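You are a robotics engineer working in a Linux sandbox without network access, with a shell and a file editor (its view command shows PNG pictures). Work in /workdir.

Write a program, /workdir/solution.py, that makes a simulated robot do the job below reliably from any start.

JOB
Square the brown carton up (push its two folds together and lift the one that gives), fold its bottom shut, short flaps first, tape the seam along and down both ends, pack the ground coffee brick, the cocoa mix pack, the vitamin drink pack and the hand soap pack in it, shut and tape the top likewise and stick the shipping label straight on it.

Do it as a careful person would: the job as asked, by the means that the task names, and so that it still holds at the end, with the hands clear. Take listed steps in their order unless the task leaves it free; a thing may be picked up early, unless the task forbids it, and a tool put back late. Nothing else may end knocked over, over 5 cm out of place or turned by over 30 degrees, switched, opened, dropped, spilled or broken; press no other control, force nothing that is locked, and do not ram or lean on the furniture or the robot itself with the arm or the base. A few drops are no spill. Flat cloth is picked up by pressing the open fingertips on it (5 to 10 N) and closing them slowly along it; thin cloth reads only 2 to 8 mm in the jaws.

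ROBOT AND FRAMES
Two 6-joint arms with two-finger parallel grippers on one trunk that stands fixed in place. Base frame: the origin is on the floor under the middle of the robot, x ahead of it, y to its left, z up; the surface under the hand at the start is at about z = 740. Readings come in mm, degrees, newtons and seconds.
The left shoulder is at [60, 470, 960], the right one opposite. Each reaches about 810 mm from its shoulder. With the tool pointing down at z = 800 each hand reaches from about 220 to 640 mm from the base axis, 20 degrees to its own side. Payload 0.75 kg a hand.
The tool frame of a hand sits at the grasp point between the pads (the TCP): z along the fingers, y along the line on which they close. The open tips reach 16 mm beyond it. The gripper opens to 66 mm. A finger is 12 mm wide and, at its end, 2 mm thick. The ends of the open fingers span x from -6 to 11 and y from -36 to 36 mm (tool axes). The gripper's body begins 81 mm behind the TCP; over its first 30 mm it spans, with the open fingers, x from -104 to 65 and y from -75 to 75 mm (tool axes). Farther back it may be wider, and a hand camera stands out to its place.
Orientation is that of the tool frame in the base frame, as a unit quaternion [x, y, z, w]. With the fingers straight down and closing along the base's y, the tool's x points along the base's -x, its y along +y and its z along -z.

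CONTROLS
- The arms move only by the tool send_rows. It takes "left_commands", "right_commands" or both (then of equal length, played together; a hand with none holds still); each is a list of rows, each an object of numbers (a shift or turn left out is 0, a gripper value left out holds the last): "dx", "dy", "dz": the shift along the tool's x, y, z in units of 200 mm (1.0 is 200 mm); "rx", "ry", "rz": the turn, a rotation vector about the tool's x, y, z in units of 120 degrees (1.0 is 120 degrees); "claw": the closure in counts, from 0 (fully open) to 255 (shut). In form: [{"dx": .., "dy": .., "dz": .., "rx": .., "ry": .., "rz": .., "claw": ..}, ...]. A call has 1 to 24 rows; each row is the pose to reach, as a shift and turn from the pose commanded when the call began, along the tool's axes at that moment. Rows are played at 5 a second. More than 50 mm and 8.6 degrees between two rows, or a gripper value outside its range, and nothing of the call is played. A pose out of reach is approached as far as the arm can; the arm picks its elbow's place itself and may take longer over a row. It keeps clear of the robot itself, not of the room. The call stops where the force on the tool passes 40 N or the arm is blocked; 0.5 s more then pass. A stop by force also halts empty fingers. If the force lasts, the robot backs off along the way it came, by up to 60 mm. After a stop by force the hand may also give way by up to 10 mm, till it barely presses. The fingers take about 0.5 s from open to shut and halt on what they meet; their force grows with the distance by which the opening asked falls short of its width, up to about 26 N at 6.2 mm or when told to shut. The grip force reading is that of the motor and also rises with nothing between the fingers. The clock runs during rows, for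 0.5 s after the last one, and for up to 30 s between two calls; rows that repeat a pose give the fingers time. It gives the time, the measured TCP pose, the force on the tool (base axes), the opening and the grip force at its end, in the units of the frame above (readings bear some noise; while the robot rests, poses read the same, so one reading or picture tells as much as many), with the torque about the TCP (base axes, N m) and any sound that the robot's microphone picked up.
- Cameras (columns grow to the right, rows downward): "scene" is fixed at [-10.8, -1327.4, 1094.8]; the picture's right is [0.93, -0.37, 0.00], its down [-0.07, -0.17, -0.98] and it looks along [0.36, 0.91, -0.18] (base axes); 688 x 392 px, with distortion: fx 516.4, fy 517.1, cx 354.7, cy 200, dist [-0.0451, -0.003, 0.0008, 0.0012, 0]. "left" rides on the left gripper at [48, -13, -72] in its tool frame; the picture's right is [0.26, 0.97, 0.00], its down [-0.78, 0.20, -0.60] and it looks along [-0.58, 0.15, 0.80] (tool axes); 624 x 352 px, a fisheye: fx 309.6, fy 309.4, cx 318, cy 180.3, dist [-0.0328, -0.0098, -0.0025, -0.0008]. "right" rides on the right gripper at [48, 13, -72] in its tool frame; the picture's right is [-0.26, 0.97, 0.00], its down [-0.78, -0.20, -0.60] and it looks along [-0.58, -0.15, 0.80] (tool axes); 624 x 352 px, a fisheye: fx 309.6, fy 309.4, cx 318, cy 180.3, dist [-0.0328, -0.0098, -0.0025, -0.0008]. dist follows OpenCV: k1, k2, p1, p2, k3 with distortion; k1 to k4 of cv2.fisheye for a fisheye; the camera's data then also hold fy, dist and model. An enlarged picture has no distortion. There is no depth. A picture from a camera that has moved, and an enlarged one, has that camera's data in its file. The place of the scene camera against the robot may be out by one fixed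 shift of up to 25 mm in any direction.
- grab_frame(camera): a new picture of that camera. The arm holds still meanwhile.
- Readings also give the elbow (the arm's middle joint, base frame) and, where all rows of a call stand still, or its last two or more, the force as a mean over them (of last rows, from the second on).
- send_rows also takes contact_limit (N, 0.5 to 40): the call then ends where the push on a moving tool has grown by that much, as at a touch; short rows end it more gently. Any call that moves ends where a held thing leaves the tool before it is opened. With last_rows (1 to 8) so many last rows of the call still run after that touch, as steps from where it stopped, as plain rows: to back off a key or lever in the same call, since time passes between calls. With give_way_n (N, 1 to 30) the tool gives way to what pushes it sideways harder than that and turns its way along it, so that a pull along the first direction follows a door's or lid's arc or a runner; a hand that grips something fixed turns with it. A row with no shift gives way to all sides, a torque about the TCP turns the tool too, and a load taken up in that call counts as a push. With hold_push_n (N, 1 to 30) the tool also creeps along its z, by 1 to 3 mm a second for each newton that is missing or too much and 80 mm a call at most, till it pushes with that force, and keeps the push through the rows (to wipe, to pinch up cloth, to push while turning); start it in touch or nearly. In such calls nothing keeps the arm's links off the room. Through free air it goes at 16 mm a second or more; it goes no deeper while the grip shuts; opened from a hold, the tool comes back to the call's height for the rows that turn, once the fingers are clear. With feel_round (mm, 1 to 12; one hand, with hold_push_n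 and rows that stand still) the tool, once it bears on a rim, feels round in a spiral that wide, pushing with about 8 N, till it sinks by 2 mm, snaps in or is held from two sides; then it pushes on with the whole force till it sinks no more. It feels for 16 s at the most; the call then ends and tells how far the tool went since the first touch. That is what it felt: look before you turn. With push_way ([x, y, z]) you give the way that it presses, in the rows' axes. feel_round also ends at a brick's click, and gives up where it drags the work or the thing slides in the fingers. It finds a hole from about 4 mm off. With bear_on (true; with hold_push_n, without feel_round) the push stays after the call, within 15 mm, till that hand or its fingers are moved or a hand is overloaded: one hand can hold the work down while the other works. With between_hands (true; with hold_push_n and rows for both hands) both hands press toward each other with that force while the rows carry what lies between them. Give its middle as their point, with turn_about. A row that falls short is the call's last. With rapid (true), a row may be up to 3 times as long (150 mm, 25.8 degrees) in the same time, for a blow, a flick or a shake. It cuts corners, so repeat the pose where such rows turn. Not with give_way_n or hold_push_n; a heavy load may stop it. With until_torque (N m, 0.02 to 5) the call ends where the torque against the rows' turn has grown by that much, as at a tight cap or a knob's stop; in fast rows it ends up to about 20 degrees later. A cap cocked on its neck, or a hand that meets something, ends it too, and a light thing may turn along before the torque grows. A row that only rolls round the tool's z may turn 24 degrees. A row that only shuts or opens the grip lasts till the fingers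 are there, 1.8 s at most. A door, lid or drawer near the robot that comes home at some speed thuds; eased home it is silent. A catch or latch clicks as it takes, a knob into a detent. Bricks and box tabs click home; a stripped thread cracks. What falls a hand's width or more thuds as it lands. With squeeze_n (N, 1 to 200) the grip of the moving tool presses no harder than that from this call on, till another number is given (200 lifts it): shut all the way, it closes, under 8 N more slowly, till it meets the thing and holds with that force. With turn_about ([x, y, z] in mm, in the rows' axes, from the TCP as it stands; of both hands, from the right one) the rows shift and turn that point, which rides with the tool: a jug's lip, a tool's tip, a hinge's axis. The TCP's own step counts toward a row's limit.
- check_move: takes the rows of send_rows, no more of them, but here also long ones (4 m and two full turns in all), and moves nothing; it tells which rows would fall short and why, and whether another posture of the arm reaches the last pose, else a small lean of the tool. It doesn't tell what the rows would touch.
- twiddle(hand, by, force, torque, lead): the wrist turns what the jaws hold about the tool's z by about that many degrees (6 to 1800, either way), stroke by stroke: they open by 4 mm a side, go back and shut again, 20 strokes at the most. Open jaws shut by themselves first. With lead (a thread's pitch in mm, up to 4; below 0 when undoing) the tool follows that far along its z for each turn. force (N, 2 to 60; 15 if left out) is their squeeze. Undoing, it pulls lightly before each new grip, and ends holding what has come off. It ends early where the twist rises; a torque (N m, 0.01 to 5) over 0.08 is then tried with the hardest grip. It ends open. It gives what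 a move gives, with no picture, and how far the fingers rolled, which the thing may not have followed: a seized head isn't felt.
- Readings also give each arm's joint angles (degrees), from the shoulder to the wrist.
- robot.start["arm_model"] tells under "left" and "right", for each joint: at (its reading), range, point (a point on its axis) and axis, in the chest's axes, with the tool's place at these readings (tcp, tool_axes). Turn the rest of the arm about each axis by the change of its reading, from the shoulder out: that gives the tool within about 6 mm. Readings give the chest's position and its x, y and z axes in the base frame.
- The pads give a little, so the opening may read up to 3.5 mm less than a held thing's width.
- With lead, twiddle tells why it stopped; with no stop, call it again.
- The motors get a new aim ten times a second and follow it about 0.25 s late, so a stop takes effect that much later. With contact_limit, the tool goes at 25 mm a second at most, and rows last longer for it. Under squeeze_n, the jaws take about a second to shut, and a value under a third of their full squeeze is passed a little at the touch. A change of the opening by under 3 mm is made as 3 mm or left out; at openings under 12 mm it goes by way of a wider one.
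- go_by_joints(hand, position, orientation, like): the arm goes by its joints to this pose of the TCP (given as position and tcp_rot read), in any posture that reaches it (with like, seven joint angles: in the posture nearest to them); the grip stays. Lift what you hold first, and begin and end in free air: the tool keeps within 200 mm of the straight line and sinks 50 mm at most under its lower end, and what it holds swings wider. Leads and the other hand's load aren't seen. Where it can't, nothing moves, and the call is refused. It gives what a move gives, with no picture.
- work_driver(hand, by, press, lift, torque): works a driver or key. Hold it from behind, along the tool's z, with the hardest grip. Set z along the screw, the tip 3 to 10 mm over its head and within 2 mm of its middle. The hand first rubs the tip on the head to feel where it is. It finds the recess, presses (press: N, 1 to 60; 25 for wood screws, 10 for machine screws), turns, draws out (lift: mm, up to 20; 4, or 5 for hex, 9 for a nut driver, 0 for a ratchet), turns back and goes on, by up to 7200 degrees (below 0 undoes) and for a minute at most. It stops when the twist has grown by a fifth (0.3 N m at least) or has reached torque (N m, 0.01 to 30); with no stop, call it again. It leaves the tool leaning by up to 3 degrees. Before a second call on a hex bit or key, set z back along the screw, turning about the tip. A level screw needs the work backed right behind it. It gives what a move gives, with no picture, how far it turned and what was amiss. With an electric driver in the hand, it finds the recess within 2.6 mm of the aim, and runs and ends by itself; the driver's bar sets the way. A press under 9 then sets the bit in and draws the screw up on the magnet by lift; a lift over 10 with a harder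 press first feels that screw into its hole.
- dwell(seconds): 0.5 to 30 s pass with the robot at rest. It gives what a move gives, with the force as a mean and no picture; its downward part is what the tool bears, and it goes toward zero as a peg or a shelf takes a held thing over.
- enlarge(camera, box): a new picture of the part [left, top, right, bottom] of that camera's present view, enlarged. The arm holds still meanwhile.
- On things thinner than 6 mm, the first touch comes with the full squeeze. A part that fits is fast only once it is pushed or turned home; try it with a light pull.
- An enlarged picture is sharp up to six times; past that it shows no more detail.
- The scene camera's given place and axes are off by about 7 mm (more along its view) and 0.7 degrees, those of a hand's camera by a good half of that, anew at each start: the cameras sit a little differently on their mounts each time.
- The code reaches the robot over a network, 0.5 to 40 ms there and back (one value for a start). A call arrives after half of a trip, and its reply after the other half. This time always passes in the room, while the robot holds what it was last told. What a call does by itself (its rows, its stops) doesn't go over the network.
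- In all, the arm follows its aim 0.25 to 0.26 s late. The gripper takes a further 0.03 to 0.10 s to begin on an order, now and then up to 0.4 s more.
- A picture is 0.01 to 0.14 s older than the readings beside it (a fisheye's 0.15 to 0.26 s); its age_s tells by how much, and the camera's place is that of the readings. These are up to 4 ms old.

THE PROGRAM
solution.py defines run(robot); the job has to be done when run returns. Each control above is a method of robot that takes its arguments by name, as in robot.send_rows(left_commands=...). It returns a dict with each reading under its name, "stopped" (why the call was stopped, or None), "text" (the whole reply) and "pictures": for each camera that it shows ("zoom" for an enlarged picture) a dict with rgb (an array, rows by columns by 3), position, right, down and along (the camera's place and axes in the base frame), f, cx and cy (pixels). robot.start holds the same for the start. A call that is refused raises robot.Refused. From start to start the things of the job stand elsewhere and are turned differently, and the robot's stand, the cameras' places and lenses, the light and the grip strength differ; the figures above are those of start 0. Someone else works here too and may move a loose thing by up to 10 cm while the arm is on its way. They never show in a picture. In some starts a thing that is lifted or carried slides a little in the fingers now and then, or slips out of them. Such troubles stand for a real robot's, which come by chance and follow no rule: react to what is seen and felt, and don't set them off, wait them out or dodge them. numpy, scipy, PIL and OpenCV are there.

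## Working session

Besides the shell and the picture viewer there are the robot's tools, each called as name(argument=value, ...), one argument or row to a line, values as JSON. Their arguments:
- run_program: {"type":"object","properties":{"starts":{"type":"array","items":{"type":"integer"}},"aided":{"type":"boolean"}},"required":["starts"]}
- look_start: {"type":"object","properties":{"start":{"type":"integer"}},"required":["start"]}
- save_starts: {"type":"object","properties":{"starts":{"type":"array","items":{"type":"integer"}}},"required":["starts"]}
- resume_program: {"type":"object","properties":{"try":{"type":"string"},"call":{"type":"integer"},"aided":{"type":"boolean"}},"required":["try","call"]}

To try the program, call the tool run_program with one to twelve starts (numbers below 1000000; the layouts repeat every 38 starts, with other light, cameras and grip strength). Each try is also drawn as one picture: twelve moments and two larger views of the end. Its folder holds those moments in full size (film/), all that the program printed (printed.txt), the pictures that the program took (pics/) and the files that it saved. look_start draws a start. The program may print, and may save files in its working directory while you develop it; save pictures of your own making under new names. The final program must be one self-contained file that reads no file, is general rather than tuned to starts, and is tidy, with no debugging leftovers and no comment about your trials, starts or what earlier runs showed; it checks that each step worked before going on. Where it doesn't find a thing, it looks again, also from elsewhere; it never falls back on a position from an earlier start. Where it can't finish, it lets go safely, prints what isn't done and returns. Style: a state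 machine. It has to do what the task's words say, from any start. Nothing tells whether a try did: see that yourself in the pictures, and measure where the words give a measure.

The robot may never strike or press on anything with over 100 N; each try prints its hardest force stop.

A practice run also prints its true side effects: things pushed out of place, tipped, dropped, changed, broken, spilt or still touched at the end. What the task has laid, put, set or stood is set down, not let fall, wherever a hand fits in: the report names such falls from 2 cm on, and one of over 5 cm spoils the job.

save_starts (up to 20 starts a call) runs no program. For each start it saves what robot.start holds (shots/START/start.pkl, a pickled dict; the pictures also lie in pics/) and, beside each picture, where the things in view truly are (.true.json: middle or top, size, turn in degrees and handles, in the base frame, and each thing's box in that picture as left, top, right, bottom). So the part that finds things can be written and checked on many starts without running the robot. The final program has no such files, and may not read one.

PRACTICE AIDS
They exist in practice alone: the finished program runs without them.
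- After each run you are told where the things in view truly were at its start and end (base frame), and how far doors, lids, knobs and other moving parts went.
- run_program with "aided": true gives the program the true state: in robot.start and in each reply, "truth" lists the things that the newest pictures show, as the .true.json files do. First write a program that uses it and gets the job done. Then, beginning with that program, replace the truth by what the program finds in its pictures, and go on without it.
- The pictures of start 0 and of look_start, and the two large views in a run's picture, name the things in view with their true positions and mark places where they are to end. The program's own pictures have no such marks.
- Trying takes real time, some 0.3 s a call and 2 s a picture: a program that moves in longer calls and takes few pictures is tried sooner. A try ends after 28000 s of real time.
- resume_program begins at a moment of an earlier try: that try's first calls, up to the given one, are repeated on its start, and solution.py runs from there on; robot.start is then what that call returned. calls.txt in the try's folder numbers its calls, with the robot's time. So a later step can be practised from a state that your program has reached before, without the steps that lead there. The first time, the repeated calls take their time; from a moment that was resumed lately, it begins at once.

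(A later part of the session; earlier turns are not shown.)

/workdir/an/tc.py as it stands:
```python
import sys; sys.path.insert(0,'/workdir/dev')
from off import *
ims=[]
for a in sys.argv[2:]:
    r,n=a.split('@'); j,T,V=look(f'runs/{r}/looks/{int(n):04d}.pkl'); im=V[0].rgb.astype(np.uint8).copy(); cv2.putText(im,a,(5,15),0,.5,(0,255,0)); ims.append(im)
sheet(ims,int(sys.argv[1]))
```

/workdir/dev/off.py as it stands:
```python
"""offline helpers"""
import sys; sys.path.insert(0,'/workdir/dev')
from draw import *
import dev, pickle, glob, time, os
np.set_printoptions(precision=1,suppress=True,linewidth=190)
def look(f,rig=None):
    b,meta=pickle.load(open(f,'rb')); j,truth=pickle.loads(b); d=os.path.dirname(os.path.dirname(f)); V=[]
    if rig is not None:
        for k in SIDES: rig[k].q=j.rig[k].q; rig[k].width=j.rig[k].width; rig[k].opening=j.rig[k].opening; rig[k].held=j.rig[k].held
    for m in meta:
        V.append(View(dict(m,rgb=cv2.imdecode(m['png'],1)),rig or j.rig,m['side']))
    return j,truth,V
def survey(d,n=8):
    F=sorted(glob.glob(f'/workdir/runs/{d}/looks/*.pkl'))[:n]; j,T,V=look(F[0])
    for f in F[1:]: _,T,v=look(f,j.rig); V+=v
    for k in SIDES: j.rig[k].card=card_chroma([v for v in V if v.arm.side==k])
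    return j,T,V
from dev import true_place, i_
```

```bash
cd /workdir; ls runs | tail -12; ls runs/124_start77; cat runs/124_start77/out.txt | sed -n '/717 t=1252/,/729/p' | cut -c1-220 | head -60
```

```text
122_start54
122_start55
122_start56
123_start51
124_start57
124_start76
124_start77
124_start78
124_start79
124_start80
124_start81
124_start82
calls.txt
ck
film
film.png
looks
out.txt
pics
printed.txt
solution.py
717 t=1252 PUT_GUN_BACK
   ! 719 heard: thud
   ! 719 stopped in row 16 (right hand): the held thing left the tool; the commanded pose is now the measured one
PUT_GUN_BACK: stopped in row 16 (right hand): the held thing left the tool; the commanded pose is now the measured one
719 t=1262 RECOVER
725 t=1270 PUT_GUN_BACK
  731 see tape g BAD 4/13 [602,-665,228] by [1,-9,-7] err[-184,-290,-18]
  737 see tape g BAD 6/21 [721,-303,66] by [-14,7,6] err[-65,72,0]
the tape gun is not to be seen
743 t=1301 CHECK_TAPE
  749 insp 0.78 uprig [362,-69,-17,92,90,90,90,90] err [0,1,0,0,0,0,0,0] 
   gains [63 60 59]
   gains [47 46 43]
   gains [13 12 25 38 43 45 48 49 48 49 42 37]
759 t=1332 CLEAR_WAY
  765 insp 0.75 uprig [363,-69,-17,92,90,90,90,90] err [0,1,0,-1,0,0,0,0] 
  769 see label  39/60 [534,86,-12] by [-2,-1,3] err[0,3,1]
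769 t=1344 FETCH_LABEL
774 t=1357 STICK_LABEL
  779 see shippi 47/47 [1,-1,-1,1,0,1] by [1,-1,-1,1,0,1] err[1,0,2]
791 t=1388 PRESS_LABEL
  810 insp 0.75 uprig [362,-68,-17,92,90,90,90,90] err [1,1,0,0,0,0,0,0] 
  813 see shippi 49/49 [375,-31,-17] by [2,-1,0] err[0,1,0]
The job is done.
```

```bash
cd /workdir; cat src/i_job.py
```

```text
# ---------------------------------------------------------------------------------------------
# The state machine
# ---------------------------------------------------------------------------------------------

class State(Enum):
    LOOK_ROUND = auto()
    MAKE_ROOM = auto()
    SLIDE_CARTON = auto()
    SQUARE_UP = auto()
    CHECK_SQUARE = auto()
    STAND_UP = auto()
    SPREAD_FLAPS = auto()
    FOLD_SHORT_FLAPS = auto()
    FOLD_LONG_FLAPS = auto()
    FETCH_GUN = auto()
    TAPE_SEAM = auto()
    PUT_GUN_BACK = auto()
    CHECK_TAPE = auto()
    TURN_OVER = auto()
    CHECK_TURN = auto()
    CHECK_PACKS = auto()
    FETCH_PACK = auto()
    STOW_PACK = auto()
    CLEAR_WAY = auto()
    FETCH_LABEL = auto()
    STICK_LABEL = auto()
    PRESS_LABEL = auto()
    RECOVER = auto()
    GIVE_UP = auto()
    DONE = auto()


# Where the job is taken up again after trouble, if not in the state that had it.
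FALLBACK = {State.SQUARE_UP: State.CHECK_SQUARE, State.STAND_UP: State.CHECK_SQUARE,
            State.FOLD_LONG_FLAPS: State.FOLD_SHORT_FLAPS, State.FETCH_GUN: State.PUT_GUN_BACK,
            State.TAPE_SEAM: State.PUT_GUN_BACK, State.TURN_OVER: State.CHECK_TURN,
            State.FETCH_PACK: State.CHECK_PACKS, State.STOW_PACK: State.CHECK_PACKS, State.FETCH_LABEL: State.CLEAR_WAY}
FAULTS = Trouble, ValueError, LookupError, ArithmeticError
MOST_TROUBLES, MOST_VISITS, MOST_TAPE_PASSES = 5, 30, 4
END_UP = {"upturned": "bottom", "upright": "top"}


class Job(Worker):
    """Each state has a method of its name, which returns the next state."""

    def __init__(self, robot):
        super().__init__(robot)
        self.state = self.resume = State.LOOK_ROUND
        self.visits, self.troubles, self.passes = Counter(), Counter(), Counter()
        self.undone = ["squaring the carton up", "taping the bottom", *(f"packing the {pack.name}" for pack in self.packs),
                       "taping the top", "sticking the label on"]

    def run(self):
        while self.state is not State.DONE:
            self.visits[self.state] += 1
            try:
                if self.visits[self.state] > MOST_VISITS:
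                    self.state = State.GIVE_UP
                self.state = self.step()
            except FAULTS as trouble:
                print(f"{self.state.name}: {trouble}")
                if not isinstance(trouble, Trouble): import traceback; print(traceback.format_exc()) #DEV
                self.troubles[self.state] += 1
                if self.state is not State.RECOVER:
                    self.resume = FALLBACK.get(self.state, self.state)
                self.state = State.RECOVER if self.troubles[self.state] < MOST_TROUBLES else State.GIVE_UP
        print("Not done: " + ", ".join(self.undone) if self.undone else "The job is done.")

    def step(self):
        return getattr(self, self.state.name.lower())()

    def tick_off(self, task):
        self.undone = [other_task for other_task in self.undone if other_task != task]

    def note_gun_place(self):
        """The gun is to go back to where it lies now, in line with the jaws that take it."""
        self.gun_place = self.gun.frame() @ self.gun_grip(self.gun.frame()) @ inv(GUN_GRIP)

    def gun_in_place(self):
        return np.less(gap_between(self.gun.frame(), self.gun_place), (25, 12)).all()

    def recover(self):
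        for side in (RIGHT, LEFT):
            self.free_hand(side)
        for side in SIDES:
            self.rig.wake(side)
        held = self.rig[LEFT].held
        if held and held.thing in self.packs:
            self.set_down(held.thing, held.thing.frame())
        self.rest(*(side for side in SIDES if not self.rig[side].held))
        return self.resume

    def give_up(self):
        for side in (RIGHT, LEFT):
            with contextlib.suppress(*FAULTS):
                self.free_hand(side)
                held = self.rig[side].held
                if held and held.thing is self.gun:
                    self.put_gun_down()
                elif held and held.thing in self.packs:
                    self.set_down(held.thing, held.thing.frame())
                self.rest(side)
        return State.DONE

    def look_round(self):
        for side in SIDES:
            self.rig.wake(side)
        self.survey()
        self.note_gun_place()
        self.choose_spots()
        self.rest(RIGHT)
        return State.MAKE_ROOM

    def make_room(self):
        """Parks the packs that lie where the carton is to be worked on."""
        for pack in self.packs:
            if not pack.sure:
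                self.locate(pack, LEFT)
        zones = self.work_zones()
        waiting = [pack for pack in self.packs if pack.moves < 1 and clearance(skin(pack.boxes(), 15), zones) < -6]
        if not waiting:
            self.rest(LEFT)
            return State.SLIDE_CARTON
        pack, grip, spot = self.next_to_park(waiting) or (waiting[0], None, None)
        if grip is None:
            self.nudge(pack)
        elif self.take(pack, grip):
            self.set_down(pack, pack.frame(spot))
            pack.moves += 1
        return State.MAKE_ROOM

    def slide_carton(self):
        """Slides the flat carton to the squaring spot: one hand shifts it, two hands turn it."""
        carton = self.carton
        self.locate(carton, RIGHT)
        _, shifted, turned, goal = self.slide_plan()
        turn, far = wrap(turned.values[2] - carton.values[2]), norm(shifted.middle() - carton.middle()) > 30
        if abs(turn) < 1 and norm(goal.middle() - carton.middle()) < 12:
            return State.SQUARE_UP
        if abs(turn) < 1 or far:
            stages, points = [carton, shifted, goal if abs(turn) < 1 else shifted], {RIGHT: vec(10, 0, 8)}
        else:
            angles = np.linspace(0, np.clip(turn, -65, 65), 6)[1:]
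            stages = [carton] + [carton.centred(shifted.middle(), carton.values[2] + angle) for angle in angles]
            points = turning_points(carton, stages[-1])
        self.drag({side: drag_ways(side, [at(stage.frame(), point) for stage in stages]) for side, point in points.items()}, 8)
        carton.values = stages[-1].values
        self.rest(LEFT)
        return State.SLIDE_CARTON

    def square_up(self):
        carton = self.carton
        wall = 2 if carton.stance == "flat" else carton.values[Carton.WALL]
        self.meet_folds(wall, (0, -1, 1)[(self.visits[self.state] - 1) % 3])
        self.push_open(wall)
        self.lean_over()
        return State.CHECK_SQUARE

    def check_square(self):
        carton = self.carton
        spot = carton.values[:3] if carton.lies() else self.squaring_spot
        self.inspect(*(carton.moved(spot, stance, wall, [0] * 4)
                       for stance, wall in (("tube", 84), ("tube", 55), ("tube", 28), ("flat", 2))))
        if carton.stance == "flat":
            return State.SLIDE_CARTON
        if carton.lies() and carton.values[Carton.WALL] < 68:
            return State.SQUARE_UP
        self.tick_off("squaring the carton up")
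        return State.STAND_UP if carton.lies() else State.SPREAD_FLAPS

    def stand_up(self):
        self.quarter_turn()
        return State.CHECK_SQUARE

    def spread_flaps(self):
        """Draws the standing carton to where it is to be packed or shut, and spreads its long flaps."""
        self.inspect()
        packing = self.carton.stance == "upright" and not all(pack.packed() for pack in self.packs)
        self.spread_at(self.packing_spot if packing else self.closing_spot)
        self.rest(LEFT)
        return State.CHECK_PACKS if packing else State.FOLD_SHORT_FLAPS

    def fold_short_flaps(self):
        carton = self.carton
        self.inspect(*(carton.moved(carton.values[:3], flaps=(70, 70, *long_flaps))
                       for long_flaps in ((-32, -32), (-32, 48), (48, 48)) if carton.values[Carton.RIGHT_FLAP] > 0))
        raised = [flap for flap in (Carton.FAR, Carton.NEAR) if carton.values[flap] < 50]
        displaced = norm(carton.values[:2] - self.closing_spot[:2]) > 30 or abs(carton.values[Carton.WALL] - 90) > 8
        if displaced and min(carton.values[Carton.LEFT_FLAP:]) < 0 or raised and max(carton.values[Carton.LEFT_FLAP:]) > 0:
            return State.SPREAD_FLAPS
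        if not raised:
            return State.FOLD_LONG_FLAPS
        self.fold_short(raised[0])
        return State.FOLD_SHORT_FLAPS

    def fold_long_flaps(self):
        carton = self.carton
        self.rest(RIGHT)
        shorts_free = carton.values[Carton.LEFT_FLAP] < 20
        if shorts_free:
            self.hold_shorts()
        self.fold_long(RIGHT)
        if shorts_free:
            self.withdraw([LEFT], 90, 15)
        self.fold_long(LEFT)
        self.leave_flap(LEFT)
        carton.values[Carton.LEFT_FLAP] = 50
        self.span_seam()
        self.leave_flap(RIGHT)
        return State.FETCH_GUN

    def fetch_gun(self):
        self.inspect()
        self.locate(self.gun, RIGHT)
        if self.gun.overturned:
            return State.PUT_GUN_BACK
        if not self.gun_in_place():
            self.note_gun_place()
        self.take_gun()
        if self.rig[RIGHT].held and not self.gun_sits_well():
            self.set_down(self.gun, self.gun_place)
        return State.TAPE_SEAM if self.rig[RIGHT].held else State.FETCH_GUN

    def tape_seam(self):
        self.passes[self.carton.stance] += 1
        self.tape_far_end()
        self.tape_near_end()
        self.rest(LEFT)
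        return State.PUT_GUN_BACK

    def put_gun_back(self):
        """Brings the gun to its place, also one that has slipped out. The job goes on without one that is lost."""
        if self.rig[RIGHT].held:
            self.put_gun_down()
        try:
            self.locate(self.gun, RIGHT)
        except Lost as lost:
            print(lost)
            return State.CHECK_TAPE
        if self.gun.overturned:
            self.hang_gun()
        elif self.gun_in_place():
            return State.CHECK_TAPE
        else:
            self.take_gun()
        return State.PUT_GUN_BACK

    def check_tape(self):
        """Goes on if the tape is whole. If not, the seam is taped again."""
        carton = self.carton
        self.inspect(carton.moved(carton.values[:3], flaps=(80, 80, 48, 48)))
        if max(carton.values[Carton.LEFT_FLAP:]) < 75:
            return State.FOLD_LONG_FLAPS
        carton.values[Carton.FAR:] = 90
        gaps = self.tape_gaps()
        if not gaps:
            self.tick_off(f"taping the {END_UP[carton.stance]}")
        elif self.passes[carton.stance] < MOST_TAPE_PASSES:
            print("The tape has a gap at the " + " and the ".join(gaps))
            self.rest(RIGHT)
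            self.span_seam()
            return State.FETCH_GUN
        return State.TURN_OVER if carton.stance == "upturned" else State.CLEAR_WAY

    def turn_over(self):
        self.half_turn()
        self.rest(LEFT)
        return State.CHECK_TURN

    def check_turn(self):
        carton = self.carton
        self.inspect(*(carton.moved(carton.values[:3], stance, flaps=[angle] * 4)
                       for stance, angle in (("upright", 0), ("upturned", 90)) if stance != carton.stance))
        return State.SPREAD_FLAPS if carton.stance == "upright" else State.TURN_OVER

    def check_packs(self):
        self.inspect()
        self.look_inside()
        self.rest(RIGHT)
        for pack in self.packs:
            if pack.packed():
                self.tick_off(f"packing the {pack.name}")
        displaced = norm(self.carton.values[:2] - self.packing_spot[:2]) > 35
        return State.SPREAD_FLAPS if displaced or all(pack.packed() for pack in self.packs) else State.FETCH_PACK

    def fetch_pack(self):
        pack = next(pack for pack in self.packs if not pack.packed())
        if not pack.sure:
            self.locate(pack, LEFT)
        grip = self.packing_grip(pack)
        if grip is None:
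            self.nudge(pack)
            self.rest(LEFT)
            return State.CHECK_PACKS
        return State.STOW_PACK if self.take(pack, grip) else State.FETCH_PACK

    def stow_pack(self):
        self.inspect()
        self.rest(RIGHT)
        self.stow(self.rig[LEFT].held.thing)
        self.rest(LEFT)
        return State.CHECK_PACKS

    def clear_way(self):
        """Draws the carton aside if it stands in the left hand's way to the label."""
        carton = self.carton
        self.inspect()
        self.rest(RIGHT)
        self.locate(self.feeder, LEFT)
        spot = self.labelling_spot()
        if norm(spot - carton.values[:3]) < 1 or self.visits[self.state] > 3:
            return State.FETCH_LABEL
        self.rest(LEFT)
        self.drag({RIGHT: [[top_press(RIGHT, at(stage.mouth(), 2 * Z), 10) for stage in (carton, carton.moved(spot))]]}, 12)
        carton.values[:3] = spot
        return State.CLEAR_WAY

    def fetch_label(self):
        self.peel_label()
        return State.STICK_LABEL

    def stick_label(self):
        arm = self.rig[LEFT]
        if not arm.held:
            return State.PRESS_LABEL
        self.approach(LEFT, [sticking_way(self.carton, inv(arm.held.taken))], step=24)
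        self.rig.settle(LEFT)
        for height in (230, 300):
            self.gaze(RIGHT, arm.held.landmarks(), [vec(x, y, height) for x in (0, 50, 100) for y in (-40, -90)])
            arm.held.values[:] = 0
            if self.measure(arm.held, self.look(RIGHT), (20, 12, 7, 4, 3)) > FITS:
                self.lay_label()
                self.rest(LEFT)
                return State.PRESS_LABEL
        arm.held, self.feeder.has_label = None, True
        self.rest(LEFT)
        return State.CLEAR_WAY

    def press_label(self):
        """Presses the label on all over, and checks that it lies straight."""
        carton = self.carton
        self.dab_label([(along, across) for along in (38, 0, -38) for across in (-20, 20)], 8)
        self.withdraw([RIGHT], 0, 40)
        self.inspect()
        label = Label(carton.label_place())
        self.gaze(RIGHT, label.landmarks(), [vec(x, y, 260) for x in (0, -50, 50) for y in (-40, -90)])
        found = self.measure(label, self.look(RIGHT), (20, 12, 7, 4, 3)) > FITS
        if found and np.less(gap_between(label.frame(), carton.label_place()), (15, 5)).all():
            self.tick_off("sticking the label on")
        self.rest(RIGHT)
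        return State.DONE


def run(robot):
    Job(robot).run()
```

```bash
cd /workdir; ls runs/124_start77/looks | tail -30; ls runs/124_start77/film; cat runs/124_start77/printed.txt | tail -30 | cut -c1-250
```

```text
0626.pkl
0650.pkl
0653.pkl
0656.pkl
0659.pkl
0664.pkl
0667.pkl
0669.pkl
0674.pkl
0677.pkl
0680.pkl
0691.pkl
0728.pkl
0731.pkl
0734.pkl
0737.pkl
0740.pkl
0743.pkl
0746.pkl
0749.pkl
0752.pkl
0756.pkl
0759.pkl
0762.pkl
0765.pkl
0769.pkl
0779.pkl
0807.pkl
0810.pkl
0813.pkl
00_0s.png
01_41s.png
02_113s.png
03_164s.png
04_236s.png
05_327s.png
06_505s.png
07_698s.png
08_859s.png
09_1007s.png
10_1242s.png
11_1423s.png
```

```bash
cd /workdir; cat src/h_skills.py
```

```text
# ---------------------------------------------------------------------------------------------
# Handling
# ---------------------------------------------------------------------------------------------

class Worker(Planner):
    """The pieces of handwork that the job is made of."""

    def withdraw(self, sides, back=25, up=30, step=15):
        """Takes hands off what they touch."""
        for side in sides:
            self.rig[side].exert()
        self.rig.move({side: reachable(side, shift(backed(self.rig[side].goal(), back), up * Z)) for side in sides}, step)

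    def free_hand(self, side):
        """After trouble: takes a hand out of the work. It keeps only a pack, the gun or the label."""
        arm = self.rig[side]
        held = arm.held
        arm.exert()
        if held and arm.width < held.thing.grasp[0]:
            held.release()
        elif held and held.thing is self.carton:
            self.rig.move({side: shift(arm.goal(), (TABLE - skin(held.boxes(), 500)[:, 2].min()) * Z)}, 10)
            held.release()
        if not arm.held:
            self.rig.grip(side, arm.width + 20, 3, squeeze_n=FULL_SQUEEZE)
        if clearance(skin(arm.boxes()), self.obstacles()[1:] + self.rig[other(side)].boxes()) < 40 or arm.goal()[2, 3] < TABLE + 80:
            self.withdraw([side], *((0, 110) if arm.held else (55, 30)), step=10)

    def drag(self, options, force):
        """Presses the shut fingers on something and slides it along, each hand by the handiest of its ways."""
        rig = self.rig
        ways = {side: self.approach(side, [[shift(way[0], 25 * Z)] + way for way in options[side]], SHUT)[1:]
                for side in options}
        rig.settle(*ways)
        rig.move({side: way[0] for side, way in ways.items()}, 9)
        for side in ways:
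            rig[side].exert(-force * Z, EDGE)
        rig.stay(ways)
        rig.move({side: way[1:] for side, way in ways.items()}, 13)
        self.withdraw(ways, 0, 35)

    def nudge(self, pack):
        side, way = self.nudge_plan(pack)
        self.rest(other(side))
        self.drag({side: [way]}, 6)
        pack.values[:2] += (way[1] - way[0])[:2, 3]
        pack.sure = False
        if side == RIGHT:
            self.rest(RIGHT)

    def take(self, thing, grip):
        """Picks a pack or the gun up. Returns False if it no longer lies where it was seen."""
        rig, side, last = self.rig, thing.hand, thing.values.copy()
        self.approach(side, [[backed(thing.frame() @ grip, 50), thing.frame() @ grip]], thing.opening)
        thing.sure = False
        if self.measure(thing, self.look(side), (14, 8, 4, 3)) < FITS or norm(thing.values - last) > 12:
            thing.values = last
            return False
        M = thing.frame() @ grip
        rig.move({side: backed(M, 27)}, 15)
        rig.settle(side)
        rig.move({side: M}, 9)
        miss = at(inv(rig[side].tool()), M[:3, 3]) * (1, 0, 1)
        rig.grip(side, SHUT, squeeze_n=thing.squeeze)
        if not rig[side].grasps(thing):
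            raise Trouble(f"the {thing.name} is not in the jaws")
        rig[side].held = Held(thing, rig[side], pose(miss) @ inv(grip))
        if thing is self.gun:
            self.gun.marks = handle_marks(self.look(side)[0])
        rig.move({side: reachable(side, shift(M, thing.hover * Z))}, 10)
        return True

    def take_gun(self):
        """Picks the gun up. Jaws that are set askew turn it into line as they shut."""
        grip = self.gun_grip(self.gun.frame())
        if self.take(self.gun, grip):
            held = self.rig[RIGHT].held
            held.taken = held.taken @ grip @ inv(GUN_GRIP)

    def gun_sits_well(self):
        """Notes how far the gun has slid in the jaws. Returns whether it can still be worked with."""
        held = self.rig[RIGHT].held
        (first_edge, first_end), (edge, end) = self.gun.marks, handle_marks(self.look(RIGHT)[0])
        along, down = end * first_edge / edge - first_end, (first_edge / edge - 1) * HANDLE_DEPTH
        print("   slide", round(along), round(down)) #DEV
        well = along < 20 and down < 14
        held.values[:3] = held.taken[:3, :3] @ (vec(0.7 * along, 0, 0) if well else vec(along, 0, -down))
        return well

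    def hang_gun(self):
        """Takes the overturned gun by its tail, and lifts it till it hangs."""
        rig, gun, arm = self.rig, self.gun, self.rig[RIGHT]
        facings = [facing for facing in (1, -1) if arm.posture_for(laying_way(self.gun_place, -facing))]
        way = self.approach(RIGHT, [hanging_way(gun.frame(), facing, lean, last) for facing in facings
                                    for lean in (30, 10, -15) for last in (30, 0, -30)], gun.opening)
        rig.move({RIGHT: backed(way[1], 27)}, 15)
        rig.settle(RIGHT)
        rig.move({RIGHT: way[1]}, 9)
        rig.grip(RIGHT, SHUT, squeeze_n=gun.squeeze)
        if not arm.grasps(gun):
            raise Trouble("the tape gun is not in the jaws")
        hanging = pose(way[2][:3, 3], rot(np.cross(Z, gun.frame()[:3, 0]), 85) @ gun.frame()[:3, :3]) @ pose(-TAIL)
        arm.held = Held(gun, arm, inv(way[2]) @ hanging)
        rig.move({RIGHT: way[2]}, 10)

    def put_gun_down(self):
        """Puts the gun in the hand down at its place. One that hangs by its tail is laid over on its plate."""
        rig, gun, held = self.rig, self.gun, self.rig[RIGHT].held
        if not gun.overturned:
            held.values[3:] = 0
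            return self.set_down(gun, self.gun_place)
        facing = np.sign((held.taken @ GUN_GRIP)[1, 1])
        way = self.approach(RIGHT, [laying_way(self.gun_place, facing)], step=24)
        rig.move({RIGHT: way[1:3]}, 16, 4)
        rig.move({RIGHT: way[3:]}, 10)
        gun.overturned, held.taken = False, inv(way[-1]) @ self.gun_place
        held.release()
        rig.grip(RIGHT, gun.opening, 3, squeeze_n=FULL_SQUEEZE)
        self.withdraw([RIGHT], 50, 0)

    def check_hold(self):
        """Measures how far the pack in the left hand has slid."""
        held = self.rig[LEFT].held
        self.rig.settle(LEFT)
        if self.measure(held, self.look(LEFT), (12, 7, 4, 3)) < FITS:
            held.values[:] = 0

    def set_down(self, thing, M):
        """Lowers a thing in the hand till its frame is at M, and lets go of it."""
        rig, side = self.rig, thing.hand
        held = rig[side].held
        self.approach(side, [[reachable(side, shift(held.hand_for(M), thing.hover * Z)), held.hand_for(M)]], step=28)
        if thing is self.gun:
            self.gun_sits_well()
        else:
            self.check_hold()
        rig.move({side: shift(held.hand_for(M), 15 * Z)}, 15)
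        rig.settle(side)
        rig.move({side: shift(held.hand_for(M), -Z)}, 6)
        held.release()
        rig.grip(side, thing.opening, 3, squeeze_n=FULL_SQUEEZE)
        self.withdraw([side], 50, 0)

    def meet_folds(self, wall, higher):
        """Brings the fingertips to the lying carton's two folds. At a flat one, the table tells the height;
        one that is partly open is pushed back to the squaring spot."""
        rig, carton = self.rig, self.carton

        def hands(gap, height=0.0):
            return {LEFT: shift(fixed_fold_stop(carton, wall, gap), height * Z),
                    RIGHT: shift(rising_fold_push(carton, wall, gap), height * Z)}

        offset = (self.squaring_spot[:2] - carton.values[:2]) @ carton.frame()[:2, 0]
        home = carton.moved(carton.values[:3] + offset * (carton.stance == "tube") * np.r_[carton.frame()[:2, 0], 0])
        for side in SIDES:
            later = [M for hand, M in squaring_ways(home) if hand == side]
            self.approach(side, [[hands(16, 30)[side], hands(0)[side]] + later[1:]], SHUT)
        rig.move(hands(10, 7), 12)
        rig.settle(*SIDES)
        if carton.stance == "flat":
            for side in SIDES:
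                rig[side].exert(-3 * Z, EDGE)
            rig.move({LEFT: hands(6)[LEFT], RIGHT: hands(6, -4.5)[RIGHT]}, 4)
            higher += rig[RIGHT].lag()[2] - 1.5
            rig[RIGHT].exert()
            rig.move({RIGHT: hands(5, higher)[RIGHT]}, 3)
            rig.settle(RIGHT, within=0.8, along=Z)
        rig.move({LEFT: hands(0)[LEFT], RIGHT: hands(0, higher)[RIGHT]}, 3)
        if carton.stance == "tube":
            carton.values = home.values
            rig.move(hands(0), 8)

    def push_open(self, first):
        """Pushes the folds together and lifts the one that gives, till the walls stand upright."""
        rig, carton = self.rig, self.carton

        def squeeze(wall, share=1.0):
            push = share * np.interp(wall, (7, 14, 25, 45, 90), (16, 13, 9, 5, 3)) * carton.frame()[:3, 0]
            rig[LEFT].exert(push - np.interp(wall, (25, 62), (3, 1)) * Z, EDGE)
            rig[RIGHT].exert(-push - np.interp(wall, (45, 90), (0, 9)) * Z, EDGE)

        def apart():
            return norm(at(rig[LEFT].tool(), EDGE) - at(rig[RIGHT].tool(), EDGE))

        def go(*walls, step=7):
            rig.move({LEFT: [fixed_fold_stop(carton, wall) for wall in walls],
                      RIGHT: [rising_fold_push(carton, wall) for wall in walls]}, step)

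        for share in (0.5, 1):
            squeeze(first, share)
            rig.stay(SIDES, 2)
        before = apart()
        for wall in (wall for wall in (7, 14, 25, 35, 45, 54, 62, 69, 75, 83, 90) if wall > first + 3):
            squeeze(wall)
            go(wall)
            if wall == 35 and first < 10 and apart() > before - 7:
                go(20, 4, step=12)
                raise Trouble("the carton did not open")
        carton.stance, carton.values[Carton.WALL] = "tube", 90

    def lean_over(self):
        """Leans the walls over as far as they go, so that they spring back to about square."""
        rig, carton = self.rig, self.carton
        rig[LEFT].exert()
        rig[RIGHT].exert(-10 * Z - 2 * carton.frame()[:3, 0], EDGE)
        rig.move({LEFT: fixed_fold_stop(carton, 100), RIGHT: rising_fold_push(carton, 96)}, 12)
        self.rest(LEFT)
        rig.move({RIGHT: [rising_fold_push(carton, wall) for wall in (105, 115, 125, 137)]}, 11)
        rig[RIGHT].exert(-4 * Z, EDGE)
        rig.move({RIGHT: [rising_fold_push(carton, wall) for wall in (125, 112, 100, 90)]}, 11)
        rig[RIGHT].exert()
        rig.move({RIGHT: [shift(rising_fold_push(carton, 85, gap), up * Z) for gap, up in ((3, 4), (14, 14), (30, 45))]}, 7)
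        carton.values[Carton.WALL] = 84

    def pinch(self, poses):
        """Shuts the jaws on flaps, and moves the hands to where the flaps lie flat in the jaws."""
        self.rig.stay(poses, 2, dict.fromkeys(poses, SHUT), squeeze_n=FULL_SQUEEZE)
        self.rig.move(poses, 7)
        for side in poses:
            if not self.rig[side].grasps(self.carton):
                raise Trouble(f"the {side} hand has no flap in its jaws")

    def quarter_turn(self):
        """Lifts the lying tube by its upper bottom flap, and stands it on its top flaps."""
        rig, carton, arm = self.rig, self.carton, self.rig[RIGHT]
        standing = self.landing()
        self.rest(LEFT)
        for rise in (55, 125):
            ways = [quarter_turn_way(carton, standing, lean, rise) for lean in (20, 10, 30)]
            outline = at(inv(ways[0][-1]), skin(standing.boxes(), 40))
            if min(clearance(at(M, outline), self.obstacles(carton)[2:], 30) for M in ways[0][5:-1]) > 20:
                break
        way = self.approach(RIGHT, ways, 50)
        end = way[-1]
        rig.move({RIGHT: way[1:3]}, 12)
        self.pinch({RIGHT: way[3]})
        carton.stance, carton.values = standing.stance, standing.values
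        arm.held = Held(carton, arm, inv(end) @ carton.frame())
        rig.move({RIGHT: way[4]}, 12)
        rig.move({RIGHT: way[5:-1] + [shift(end, 45 * Z)]}, 24, 5)
        rig.settle(RIGHT)
        rig.move({RIGHT: [shift(end, 15 * Z), shift(end, 2 * Z)]}, 7)
        rig.grip(RIGHT, 44, 3)
        arm.held = None
        self.withdraw([RIGHT], 60, 0)

    def spread_at(self, spot):
        """Takes the standing carton by both long flaps, draws it to a spot, trues it up and spreads those flaps."""
        rig, carton = self.rig, self.carton
        stages = [carton.moved(carton.values[:3] + share * (spot - carton.values[:3])) for share in np.linspace(0, 1, 5)]
        if carton.stance == "upturned":
            stages += [carton.moved(spot, wall=wall) for wall in (90 + 10 * np.sign(90 - carton.values[Carton.WALL]), 90)]
        ways = {}
        for side in SIDES:
            angle = min(carton.values[Carton.LONG_FLAP[side]], -14)
            ways[side] = [long_flap_pinch(carton, side)] + [long_flap_pinch(stage, side, angle) for stage in stages]
            ways[side] += [long_flap_pinch(stages[-1], side, spread) for spread in (-45, -60, -75, -55, -36)]
            self.approach(side, [[backed(ways[side][0], 50)] + ways[side]], 44)
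        rig.settle(*SIDES)
        rig.move({side: way[0] for side, way in ways.items()}, 12)
        self.pinch({side: way[1] for side, way in ways.items()})
        rig.move({side: way[2:] for side, way in ways.items()}, 12)
        carton.values = np.r_[stages[-1].values[:Carton.LEFT_FLAP], -35, -35]
        rig.stay(SIDES, 3, dict.fromkeys(SIDES, 40))
        self.withdraw(SIDES, 55, 0)

    def fold_short(self, flap):
        """Bends a short flap inward in the jaws, then presses it well past level so that it stays low."""
        rig, carton, arm = self.rig, self.carton, self.rig[RIGHT]
        first = max(carton.values[flap], 8)
        start = short_flap_pinch(carton, flap, carton.values[flap])
        bends = [short_flap_pinch(carton, flap, angle) for angle in np.linspace(first, 60, 4)]
        stages = np.array([(60, 57, 13), (60, 54, 13), (62, 49, 17), (66, 43, 23), (71, 37, 30), (77, 31, 37), (83, 25, 43),
                           (89, 19, 47), (95, 14, 50), (102, 10, 50), (110, 7, 50), (117, 5, 50), (124, 5, 50), (124, 5, 50)])
        presses = [short_flap_press(carton, flap, *stage) for stage in stages]
        leaves = [shift(short_flap_press(carton, flap, bend, 5, 50), up * Z) for bend, up in ((100, 10), (90, 105))]
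        self.approach(RIGHT, [[backed(start, 45), start] + bends + presses], 60)
        rig.move({RIGHT: start}, 12)
        self.pinch({RIGHT: bends[0]})
        rig.move({RIGHT: bends[1:]}, 8)
        arm.exert(-3 * Z, END)
        rig.play({RIGHT: arm.follow(presses, arm.goal_q)}, {RIGHT: list(stages[:, 2])})
        arm.exert()
        rig.move({RIGHT: leaves}, 15)
        carton.values[flap] = 75

    def fold_long(self, side):
        """Pushes a long flap down from outside, and keeps it down."""
        rig, carton, flap = self.rig, self.carton, Carton.LONG_FLAP[side]
        outward = SIGN[side] * carton.mouth()[:3, 1]
        way = [long_flap_push(carton, side, angle) for angle in np.linspace(carton.values[flap] - 6, 90, 9)]
        self.approach(side, [[shift(way[0], 30 * outward)] + way], SHUT)
        rig.move({side: way[:-3]}, 8)
        rig[side].exert(-4 * Z - 3 * outward, END)
        rig.move({side: way[-3:-1]}, 6)
        rig[side].exert(-9 * Z, END)
        rig.move({side: way[-1]}, 5)
        print("   lag", side, rig[side].lag().round()) #DEV
        if rig[side].lag()[2] > 14:
            raise Trouble(f"the {side} long flap does not go down")
        carton.values[flap] = 90

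    def hold_shorts(self):
        rig, carton = self.rig, self.carton
        way = self.approach(LEFT, [short_flaps_hold(carton)], OPEN)
        rig.move({LEFT: way[1]}, 14)
        for force, M in ((4, way[2]), (8, way[3])):
            rig[LEFT].exert(-force * Z, END)
            rig.move({LEFT: M}, 6)
        carton.values[[Carton.FAR, Carton.NEAR]] = 95

    def span_seam(self):
        """The left hand holds both long flaps down."""
        rig, carton = self.rig, self.carton
        way = self.approach(LEFT, [[seam_span(carton, height) for height in (75, 55, 3)]], OPEN)
        rig.move({LEFT: way[1]}, 12)
        rig[LEFT].exert(-14 * Z, END)
        rig.move({LEFT: way[2]}, 7)
        print("   lag span", rig[LEFT].lag().round()) #DEV
        if rig[LEFT].lag()[2] > 12:
            raise Trouble("the long flaps do not go down")
        carton.values[Carton.FAR:] = 90

    def leave_flap(self, side):
        self.rig[side].exert()
        aside = (15 if side == LEFT else -70) * self.carton.mouth()[:3, 1]
        self.rig.move({side: shift(self.rig[side].goal(), aside + 75 * Z)}, 14)

    def roll(self, push, *places, step=8):
        """Moves the gun's roller through places (along, height, tilt) while it presses (along, up)."""
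        arm, mouth = self.rig[RIGHT], self.carton.mouth()
        arm.exert(mouth[:3, :3] @ vec(push[0], 0, push[1]), arm.held.in_tool()[:3, 3])
        self.rig.move({RIGHT: [arm.held.hand_for(gun_at(self.carton, *place)) for place in places]}, step, 3)

    def aim_gun(self, place):
        """The gun pivots in the jaws. The left camera shows how far the roller is off the seam by that."""
        rig, held = self.rig, self.rig[RIGHT].held
        across = np.arange(-80.0, 81)
        band = np.stack(np.meshgrid(np.arange(-16, 5, 4), [-9], across, indexing="ij"), -1).reshape(6, -1, 3)
        for _ in range(5):
            self.roll((0, 0), place, step=10)
            rig.settle(RIGHT, within=3)
            view = self.look(LEFT)[0]
            profile = sample(view.tint("tape"), view.project(at(held.frame(), band))).mean(0)
            match = np.convolve(profile, np.repeat((-1, 1, -1), (8, 48, 8)) / 48, "same")
            aside = across[match.argmax()] if match.max() > 0.3 else 0
            print("   aim", aside) #DEV
            held.values[4] += math.degrees(aside / norm(GUN_GRIP[:3, 3]))
            if match.max() > 0.5 and abs(aside) < 6:
                return
        raise Trouble("the gun's roller is not to be seen")

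    def tape_far_end(self):
        """Draws the tape up the far wall and onto the flaps, which the left hand holds down."""
        rig, carton, held = self.rig, self.carton, self.rig[RIGHT].held
        twin = carton.changed(carton.values)
        self.measure(twin, self.look(LEFT), (20, 12, 7, 4, 3), plain=0.5)
        print("   refit", np.round(gap_between(twin.mouth(), carton.mouth()), 1)) #DEV
        if np.less(gap_between(twin.mouth(), carton.mouth()), (10, 2.5)).all():
            carton.values[:3] = twin.values[:3]
        held.values[4] = -8
        self.approach(RIGHT, [[held.hand_for(gun_at(carton, *place)) for place in TAPE_WAY]], step=24)
        if not self.gun_sits_well():
            raise Trouble("the gun has slid in the jaws")
        self.aim_gun(TAPE_WAY[0])
        self.roll((0, 0), *TAPE_WAY[1:3], step=15)
        rig.settle(RIGHT, within=3)
        self.roll((-4, 0), (114, -48, 85), (94, -48, 94), step=6)
        for push_up, height in ((1, -8), (0, -46), (1, -8)):
            self.roll((-4, push_up), (94, height, 94), step=5)
        self.roll((-2, 1), (112, 8, 86), TAPE_WAY[3], step=6)
        self.aim_gun((104, 36, 82))
        self.land_gun(90, 82)
        for along in (70, 101, 65):
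            self.roll((0, -4), (along, 10, 82), step=6)
            self.note_roller_on_top()

    def note_roller_on_top(self):
        """The gun creeps along the jaws. Where its roller bears on the flaps, the hand's height tells how far."""
        held = self.rig[RIGHT].held
        held.values[:3] += held.in_tool()[:3, 0] * (at(inv(self.carton.mouth()), held.frame()[:3, 3])[2] - ROLLER)

    def land_gun(self, along, tilt):
        """Lowers the roller in steps till it bears on the flaps."""
        lags = []
        for height in range(30, 5, -6):
            self.roll((0, 0), (along, height, tilt))
            lags.append(self.rig[RIGHT].lag()[2])
            if lags[-1] > lags[0] + 4:
                return self.note_roller_on_top()

    def tape_near_end(self):
        """The left hand steps aside. The roller goes over the near edge, presses it, rubs the wall and cuts the tape."""
        rig, carton = self.rig, self.carton
        self.withdraw([LEFT], 25, 25)
        way = self.approach(LEFT, [[side_hold(carton, 30), side_hold(carton, 3)]], SHUT)
        rig[LEFT].exert(-14 * Z, END)
        rig.move({LEFT: way[1]}, 7)
        lowest = at(carton.mouth(), (-125, 0, -50))
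        tilt = np.clip(math.degrees(math.atan2(PLATFORM[1] - lowest[2], lowest[0] - PLATFORM[0])), 27, 40)
        self.roll((-1, -4), (0, 9, 77), (-112, 9, 68), step=10)
        self.roll((-1, -2), (-128, 9, 66), step=4)
        self.roll((0, 0), (-142, 6, 62), (-140, -5, 42), step=7)
        self.roll((4, 0), (-121, -5, 40), step=6)
        self.roll((0, 0), (-138, -5, 40))
        if not self.rub_near_wall(tilt):
            self.roll((0, 0), (-140, -46, tilt))
            rig[RIGHT].held.values[4] += 7     # pressed on this wall, the gun pivots toward the hand
            self.rub_near_wall(tilt)
        self.roll((4, 0), (-124, -50, 58), step=5)
        self.roll((0, 0), (-140, -35, 58), (-150, 80, 50), step=15)
        self.withdraw([LEFT], 40, 30)

    def rub_near_wall(self, tilt):
        """Rubs down the near wall twice. Returns whether the roller kept to its track, where the tape is heard to rip."""
        self.roll((0, 0), (-138, -11, tilt))
        self.roll((6, 0), (-118, -11, tilt), step=6)
        self.roll((6, -1), (-118, -46, tilt), step=4)
        self.rig.heard = ""
        for push_up, height in ((0, -4), (-1, -46)):
            self.roll((6, push_up), (-118, height, tilt), step=4)
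        return "rip" in self.rig.heard

    def half_turn(self):
        """Both hands press on the long walls, lift the carton, roll it over and set it on its taped bottom."""
        rig, carton = self.rig, self.carton
        spot = self.turning_spot()
        turned = carton.moved(spot, "upright", 180 - carton.values[Carton.WALL], [0] * 4)
        ways = {side: half_turn_way(carton, side)[:4] + half_turn_way(carton.moved(spot), side)[3:] for side in SIDES}

        def go(first, last, step):
            rig.move({side: way[first:last] for side, way in ways.items()}, step, 4.5)

        for side in SIDES:
            self.approach(side, [ways[side]], OPEN)
        go(1, 2, 10)
        rig.settle(*SIDES)
        for side in SIDES:
            rig[side].exert(-10 * SIGN[side] * carton.mouth()[:3, 1], TIP)
        go(2, 3, 2)
        go(3, -3, 10)
        go(-3, -2, 6)
        carton.stance, carton.values = turned.stance, turned.values
        for side in SIDES:
            rig[side].exert()
        go(-2, None, 10)

    def stow(self, pack):
        """Lowers the pack in the left hand into the carton, and lets go of it close over the floor."""
        rig, arm = self.rig, self.rig[LEFT]
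        held = arm.held
        self.approach(LEFT, [packing_way(self.carton, pack, inv(held.in_tool()))], step=28)
        self.check_hold()
        way = packing_way(self.carton, pack, inv(held.in_tool()))
        rig.move({LEFT: way[1]}, 14)
        rig.settle(LEFT)
        rig.move({LEFT: way[2:]}, 9)
        held.release()
        pack.floor = TABLE + Carton.FLOOR
        rig.grip(LEFT, pack.size[1] + 7, 3, squeeze_n=FULL_SQUEEZE)
        rig.move({LEFT: [backed(way[-1], 25)] + way[1::-1]}, 14)

    def peel_label(self):
        rig, arm, feeder = self.rig, self.rig[LEFT], self.feeder
        grip = self.peeling_grip()
        way = self.approach(LEFT, [peeling_way(feeder, grip)], 40)
        rig.move({LEFT: way[1]}, 9)
        rig.settle(LEFT)
        rig.move({LEFT: way[2]}, 6)
        miss = at(inv(arm.tool()), way[2][:3, 3]) * (1, 0, 1)
        rig.grip(LEFT, SHUT, 3, squeeze_n=FULL_SQUEEZE)
        rig.move({LEFT: way[3:]}, 7)
        feeder.has_label = False
        arm.held = Held(Label(feeder.label_place(), (14, 6)), arm, pose(miss) @ inv(grip))

    def lay_label(self):
        """Lays the label down. The right hand holds it while the finger under it is drawn out."""
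        rig, arm, place = self.rig, self.rig[LEFT], self.carton.label_place()
        arm.held.values *= (1, 0, 1, 0, 1, 0)
        way = sticking_way(self.carton, inv(arm.held.in_tool()))
        rig.move({LEFT: way[0]}, 10)
        rig.settle(LEFT)
        rig.move({LEFT: way[1:-1]}, 8)
        rig.settle(LEFT)
        rig.move({LEFT: way[-1]}, 4)
        arm.held = None
        self.dab_label([(30, 0)], 10)
        leaves = [shift(way[-1], place[:3, :3] @ vec(along, 0, up)) for along, up in ((-2, 7), (-30, 9), (-50, 25), (-70, 70))]
        rig.move({LEFT: leaves[0]}, 3, openings={LEFT: 14})
        rig.move({LEFT: leaves[1]}, 4)
        rig.move({LEFT: leaves[2:]}, 10)

    def dab_label(self, points, force):
        """The right hand presses on points of the label, one after the other, and stays on the last."""
        rig, place = self.rig, self.carton.label_place()
        presses = [label_press(place, *point) for point in points]
        if not rig[RIGHT].forces:
            self.approach(RIGHT, [[shift(presses[0], 30 * Z)] + presses], SHUT)
        for M in presses:
            rig[RIGHT].exert()
            rig.move({RIGHT: [shift(rig[RIGHT].goal(), 16 * Z), shift(M, 16 * Z), M]}, 12)
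            rig[RIGHT].exert(-force * Z, EDGE)
            rig.stay([RIGHT], 2)
```

```bash
cd /workdir; python3 an/tc.py 3 124_start77@728 124_start77@731 124_start77@734 124_start77@737 124_start77@740 124_start77@743 2>&1 | tail -3; cat src/f_job.py
```

```text
# ---------------------------------------------------------------------------------------------
# What the robot knows of its workplace, and how it looks about
# ---------------------------------------------------------------------------------------------

# Joint angles (left, right) from which the hands' cameras look over the table, with well varied wrists.
SURVEY = (((14, 10, 110, 46, 37, 152), (49, 36, 64, 8, 73, 136)),
          ((52, 35, 67, -8, 71, 103), (-11, 9, 111, 36, 55, 132)),
          ((43, 41, 59, 29, 96, -8), (-38, 27, 99, 50, 107, 11)),
          ((2, -16, 147, 71, 57, -27), (42, 7, 109, 37, 50, 17)),
          ((74, 34, 81, -67, 93, -102), (47, 19, 104, -58, 92, -82)),
          ((65, 17, 97, -53, 23, -106), (37, -33, 160, -86, 37, -17)),
          ((17, 37, 65, 64, 102, 57), (36, 30, 73, 37, 82, 0)),
          ((15, 5, 85, 0, 85, 15), (-8, 0, 85, 0, 80, -8)))
FITS = 0.45     # the share of a silhouette that has to lie on edges
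REST = vec(12, 0, 88, 0, 88, 12)
PLATFORM = 182, 835     # the front and top of what the arms are mounted on
FURNITURE = [box(np.eye(4), (-400, 1500), (-1500, 1500), (TABLE - 200, TABLE)),
             box(np.eye(4), (-400, PLATFORM[0]), (-700, 700), (775, PLATFORM[1]))]


class Lost(Trouble):
    """A thing was looked for in vain."""


class Workplace:
    """The things on the table, and the means to get about between them and to measure them."""

    def __init__(self, robot):
        self.rig = Rig(robot)
        self.carton, self.gun, self.feeder = Carton(), Gun(), Feeder()
        self.packs = [Pack("ground coffee brick", "yellow", (100, 52, 40), (1, -1)),
                      Pack("cocoa mix pack", "purple", (95, 52, 36), (-1, 1)),
                      Pack("vitamin drink pack", "orange", (85, 45, 30), (1, 1)),
                      Pack("hand soap pack", "green", (70, 45, 30), (-1, -1))]
        self.near_edge = self.left_edge = None
        self.leaflet, self.seen = [], set()

    def things(self):
        return [self.carton, self.gun, self.feeder] + [pack for pack in self.packs if not pack.packed()]

    def obstacles(self, *ignored):
        ignored += tuple(arm.held.thing for arm in self.rig.arms.values() if arm.held)
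        return FURNITURE + self.leaflet + [b for thing in self.things() if thing in self.seen and thing not in ignored
                                           for b in thing.boxes()]

    def approach(self, side, ways, opening=None, step=36):
        """Travels to the beginning of the handiest of some ways, and returns that way."""
        hand, options = skin(hand_boxes(np.eye(4), SHUT), 40), []
        for way in ways:
            if found := self.rig[side].posture_for(way):
                room = min(clearance(at(M, hand), FURNITURE[1:], 15) for M in way)
                options.append((found[0] + 10 * (15 - room), found[1], way))
        trouble = Trouble(f"the {side} arm cannot reach {ways[0][-1][:3, 3].round() if ways else 'its work'}")
        for _, q, way in sorted(options, key=lambda option: option[0])[:4]:
            try:
                self.rig.travel(side, q, self.obstacles(), opening, step)
                return way
            except Stopped:
                raise
            except Trouble as failure:
                trouble = failure
        raise trouble

    def rest(self, *sides):
        for side in sides:
            if np.abs(self.rig[side].goal_q - REST).max() > 1:
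                self.rig.travel(side, REST, self.obstacles())

    def gaze(self, side, points, offsets):
        """Brings a hand's camera to one of the offsets from some points, with as many of them in view as can be."""
        arm, mount = self.rig[side], nominal_mount(side)
        body, obstacles = skin(arm.body(OPEN), 40), self.obstacles() + self.rig[other(side)].boxes()
        fingers, options = finger_boxes(inv(mount), OPEN, 4), []
        for offset, roll, tilt in itertools.product(offsets, range(0, 360, 30), (-14, -4)):
            camera = pose(points.mean(0) + offset, aim(-offset, rot(Z, roll) @ X) @ rot(X, tilt))
            local, M = at(inv(camera), points), camera @ inv(mount)
            shown = (np.abs(np.arctan2(local[:, :2], local[:, 2:])) < (0.9, 0.55)).all(1) & ~hidden(0 * Z, local, fingers)
            if reach(side, M) < 575 and clearance(at(M, body), obstacles, 30) > 25 and arm.posture_for([M]):
                options.append((shown.mean(), M))
        most = max((share for share, _ in options), default=0)
        self.approach(side, [[M] for share, M in options if share > most - 0.1], OPEN)

    def look(self, *sides):
        self.rig.call("dwell", seconds=0.5)
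        return [View(self.rig.picture(side), self.rig, side) for side in sides]

    def measure(self, thing, views, radii=(12, 7, 4, 3), **options):
        """Fits a thing to the views. Returns the share of its silhouette that lies on their edges."""
        screens = [b for o in self.things() if o.name != thing.name and o in self.seen for b in o.boxes()]
        on_edges, in_view = fit(views, [thing], radii, screens, **options).get(thing, (0, 0))
        self.support = on_edges, in_view #DEV
        return on_edges / max(in_view, 25)

    def measure_carton(self, carton, views):
        """Fits the carton to the views, and once more if a flap turns out to stand at quite another angle."""
        share = self.measure(carton, views, (30, 20, 12, 7, 4, 3), plain=0.15)
        if not carton.lies() and not carton.shut():
            values = scanned_flaps(carton, views)
            if (values != carton.values).any():
                carton.values = values
                share = self.measure(carton, views, plain=0.15)
        return share

    def locate(self, thing, side):
        """Looks for a thing that lies on the table: where it was last seen, then from higher up and round about."""
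        middle = thing.middle()
        height, radius = (300, 340) if thing is self.carton else (220, 260)
        for aside, more in ((0 * X, 0), (0 * X, 110), (110 * Y, 60), (-110 * Y, 60), (-110 * X, 60), (110 * X, 60)):
            home = toward_shoulder(side, middle + aside)
            self.gaze(side, thing.landmarks() + aside, [(height + more) * unit(Z + slant * home) for slant in (0.15, 0.5, 0.9)])
            views = self.look(side)
            for overturned in (False, True) if thing is self.gun else (False,):
                twin = thing.changed(thing.values)
                twin.overturned = overturned
                match = find(twin, views, area_round(middle + aside, radius), self.backdrop())
                if abs(wrap(twin.values[2] - thing.values[2])) > 90 and thing.period == 180:
                    twin = twin.reversed()
                if match > 0.4 and self.measure(twin, views) > FITS and (thing is not self.gun or hub_shows(twin, views[0])):
                    thing.values, thing.overturned, thing.sure = twin.values, overturned, True
                    self.seen.add(thing)
                    return
        raise Lost(f"the {thing.name} is not to be seen")

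    def inspect(self, *guesses):
        """Measures the opened carton's place and folds from two sides. Guesses are other shapes that it may have."""
        carton, results = self.carton, []
        home = toward_shoulder(RIGHT, carton.mouth()[:3, 3])
        for distance, slants, enough in ((390, (0.7, 0.5), 0.5), (450, (0.3, 0.5, 1), 0.42)):
            views = []
            for asides in ((20, 35), (-20, -35)):
                self.gaze(RIGHT, carton.landmarks(), [distance * unit(Z + slant * rot(Z, aside) @ home)
                                                      for aside in asides for slant in slants])
                views += self.look(RIGHT)
            for moved in (False, True):
                for shape in (carton, *guesses):
                    twin = shape.changed(search(shape, views) if moved else shape.values)
                    share = self.measure_carton(twin, views)
                    results.append((share - 0.05 * (shape is not carton), twin))
                share, twin = max(results, key=lambda result: result[0])
                if share > (enough if moved else 0.6):
                    carton.values, carton.stance = twin.values, twin.stance
                    self.share = share #DEV
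                    return
        raise Trouble("the carton is not to be seen as it should be")

    def tape_gaps(self):
        """The stretches of the tape's track on which the right camera finds a gap, also from a second side."""
        carton, gaps = self.carton, []
        far, near = ([(end, 0, z) for z in (-10, -27, -43)] for end in (114, -114))
        stretches = {"far end": (far, ((80, 120), [-190], (40, 90, 140)), ((60, 110), [-120], (170, 220))),
                     "near end": (near, ((-90, -140), [-170], (90, 140, 190)), ((-80, -130), (-40, 40), (200, 250))),
                     "seam": ([(along, 0, 2) for along in range(-99, 100, 18)],
                              ((-60, 0), (-100, -160), [300]), ((-150, 120), (0, -60), [260]))}
        for name, (track, *viewpoints) in stretches.items():
            mouth, shown = carton.mouth(), np.zeros(len(track), bool)
            face = np.concatenate([at(mouth, np.add(track, (0, aside, 0))) for aside in (-55, 0, 55)])
            for offsets in viewpoints:
                self.gaze(RIGHT, face, [mouth[:3, :3] @ offset for offset in itertools.product(*offsets)])
                views, twin = self.look(RIGHT), carton.changed(carton.values)
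                self.measure(twin, views, plain=0.15)
                shown |= tape_shows(views[0], at(twin.mouth(), track), mouth[:3, 1])
                if shown.all():
                    break
            else:
                gaps.append(name)
        return gaps

    def look_inside(self):
        """Notes which packs show on the open carton's floor."""
        carton = self.carton
        floor = at(carton.frame(), list(itertools.product(range(-100, 101, 5), range(-65, 66, 5), [40])))
        self.gaze(RIGHT, floor[::13], [vec(x, y, 320) for x in (0, -30) for y in (0, -30)])
        view = self.look(RIGHT)[0]
        pixels = view.project(floor[view.sees(floor, carton.boxes())])
        print("   inside", np.round([25 * sample(view.tint(pack.tint), pixels).sum() / pack.size[0] / pack.size[1] for pack in self.packs], 1)) #DEV
        for pack in (pack for pack in self.packs if not pack.sure):
            inside = 25 * sample(view.tint(pack.tint), pixels).sum() > 0.2 * pack.size[0] * pack.size[1]
            pack.floor = TABLE + Carton.FLOOR * inside

    def backdrop(self):
        return self.leaflet + [box(pose((740, 0, TABLE)), (0, 500), span(2000), span(100))]

    def learn_colours(self, views, carton=None):
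        for arm in self.rig.arms.values():
            arm.card = card_chroma([view for view in views if view.arm is arm], carton)
        for view in views:
            view.tints.clear()

    def survey(self):
        """Finds everything, and learns the errors of the arms and cameras from how the views agree."""
        rig, carton, views = self.rig, self.carton, []
        for postures in SURVEY:
            rig.swing({side: [vec(*q)] for side, q in zip(SIDES, postures)})
            views += self.look(*SIDES)
        self.learn_colours(views)
        if find(carton, views, WHOLE_TABLE) < 0.3:
            raise Trouble("the carton is not to be seen")
        fit(views, [carton], (40, 30, 20, 12, 7, 4), calibrate=True)
        self.learn_colours(views, carton)
        carton.values = max((carton, carton.reversed()), key=lambda twin: slit_darkness(twin, views)).values
        self.near_edge, self.left_edge, self.leaflet = table_limits(views)
        self.seen, taken = {carton}, self.backdrop()
        for thing in self.things()[1:]:
            if find(thing, views, WHOLE_TABLE, taken) > 0.25:
                self.seen.add(thing)
                taken += grown(thing.boxes(), 15)
        self.feeder.values[2] = wrap(self.feeder.values[2], 180)
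        fit(views, [thing for thing in self.things() if thing in self.seen - {self.gun}], (12, 8, 5, 3, 3), calibrate=True)
        for thing in self.things():
            side = RIGHT if thing is self.gun else LEFT
            thing.sure = thing in self.seen
            if not thing.sure:
                thing.values[:2] = SHOULDER[side][:2] + (400, -200 if side == LEFT else -100)
            if not thing.sure or thing is self.gun:
                self.locate(thing, side)
```

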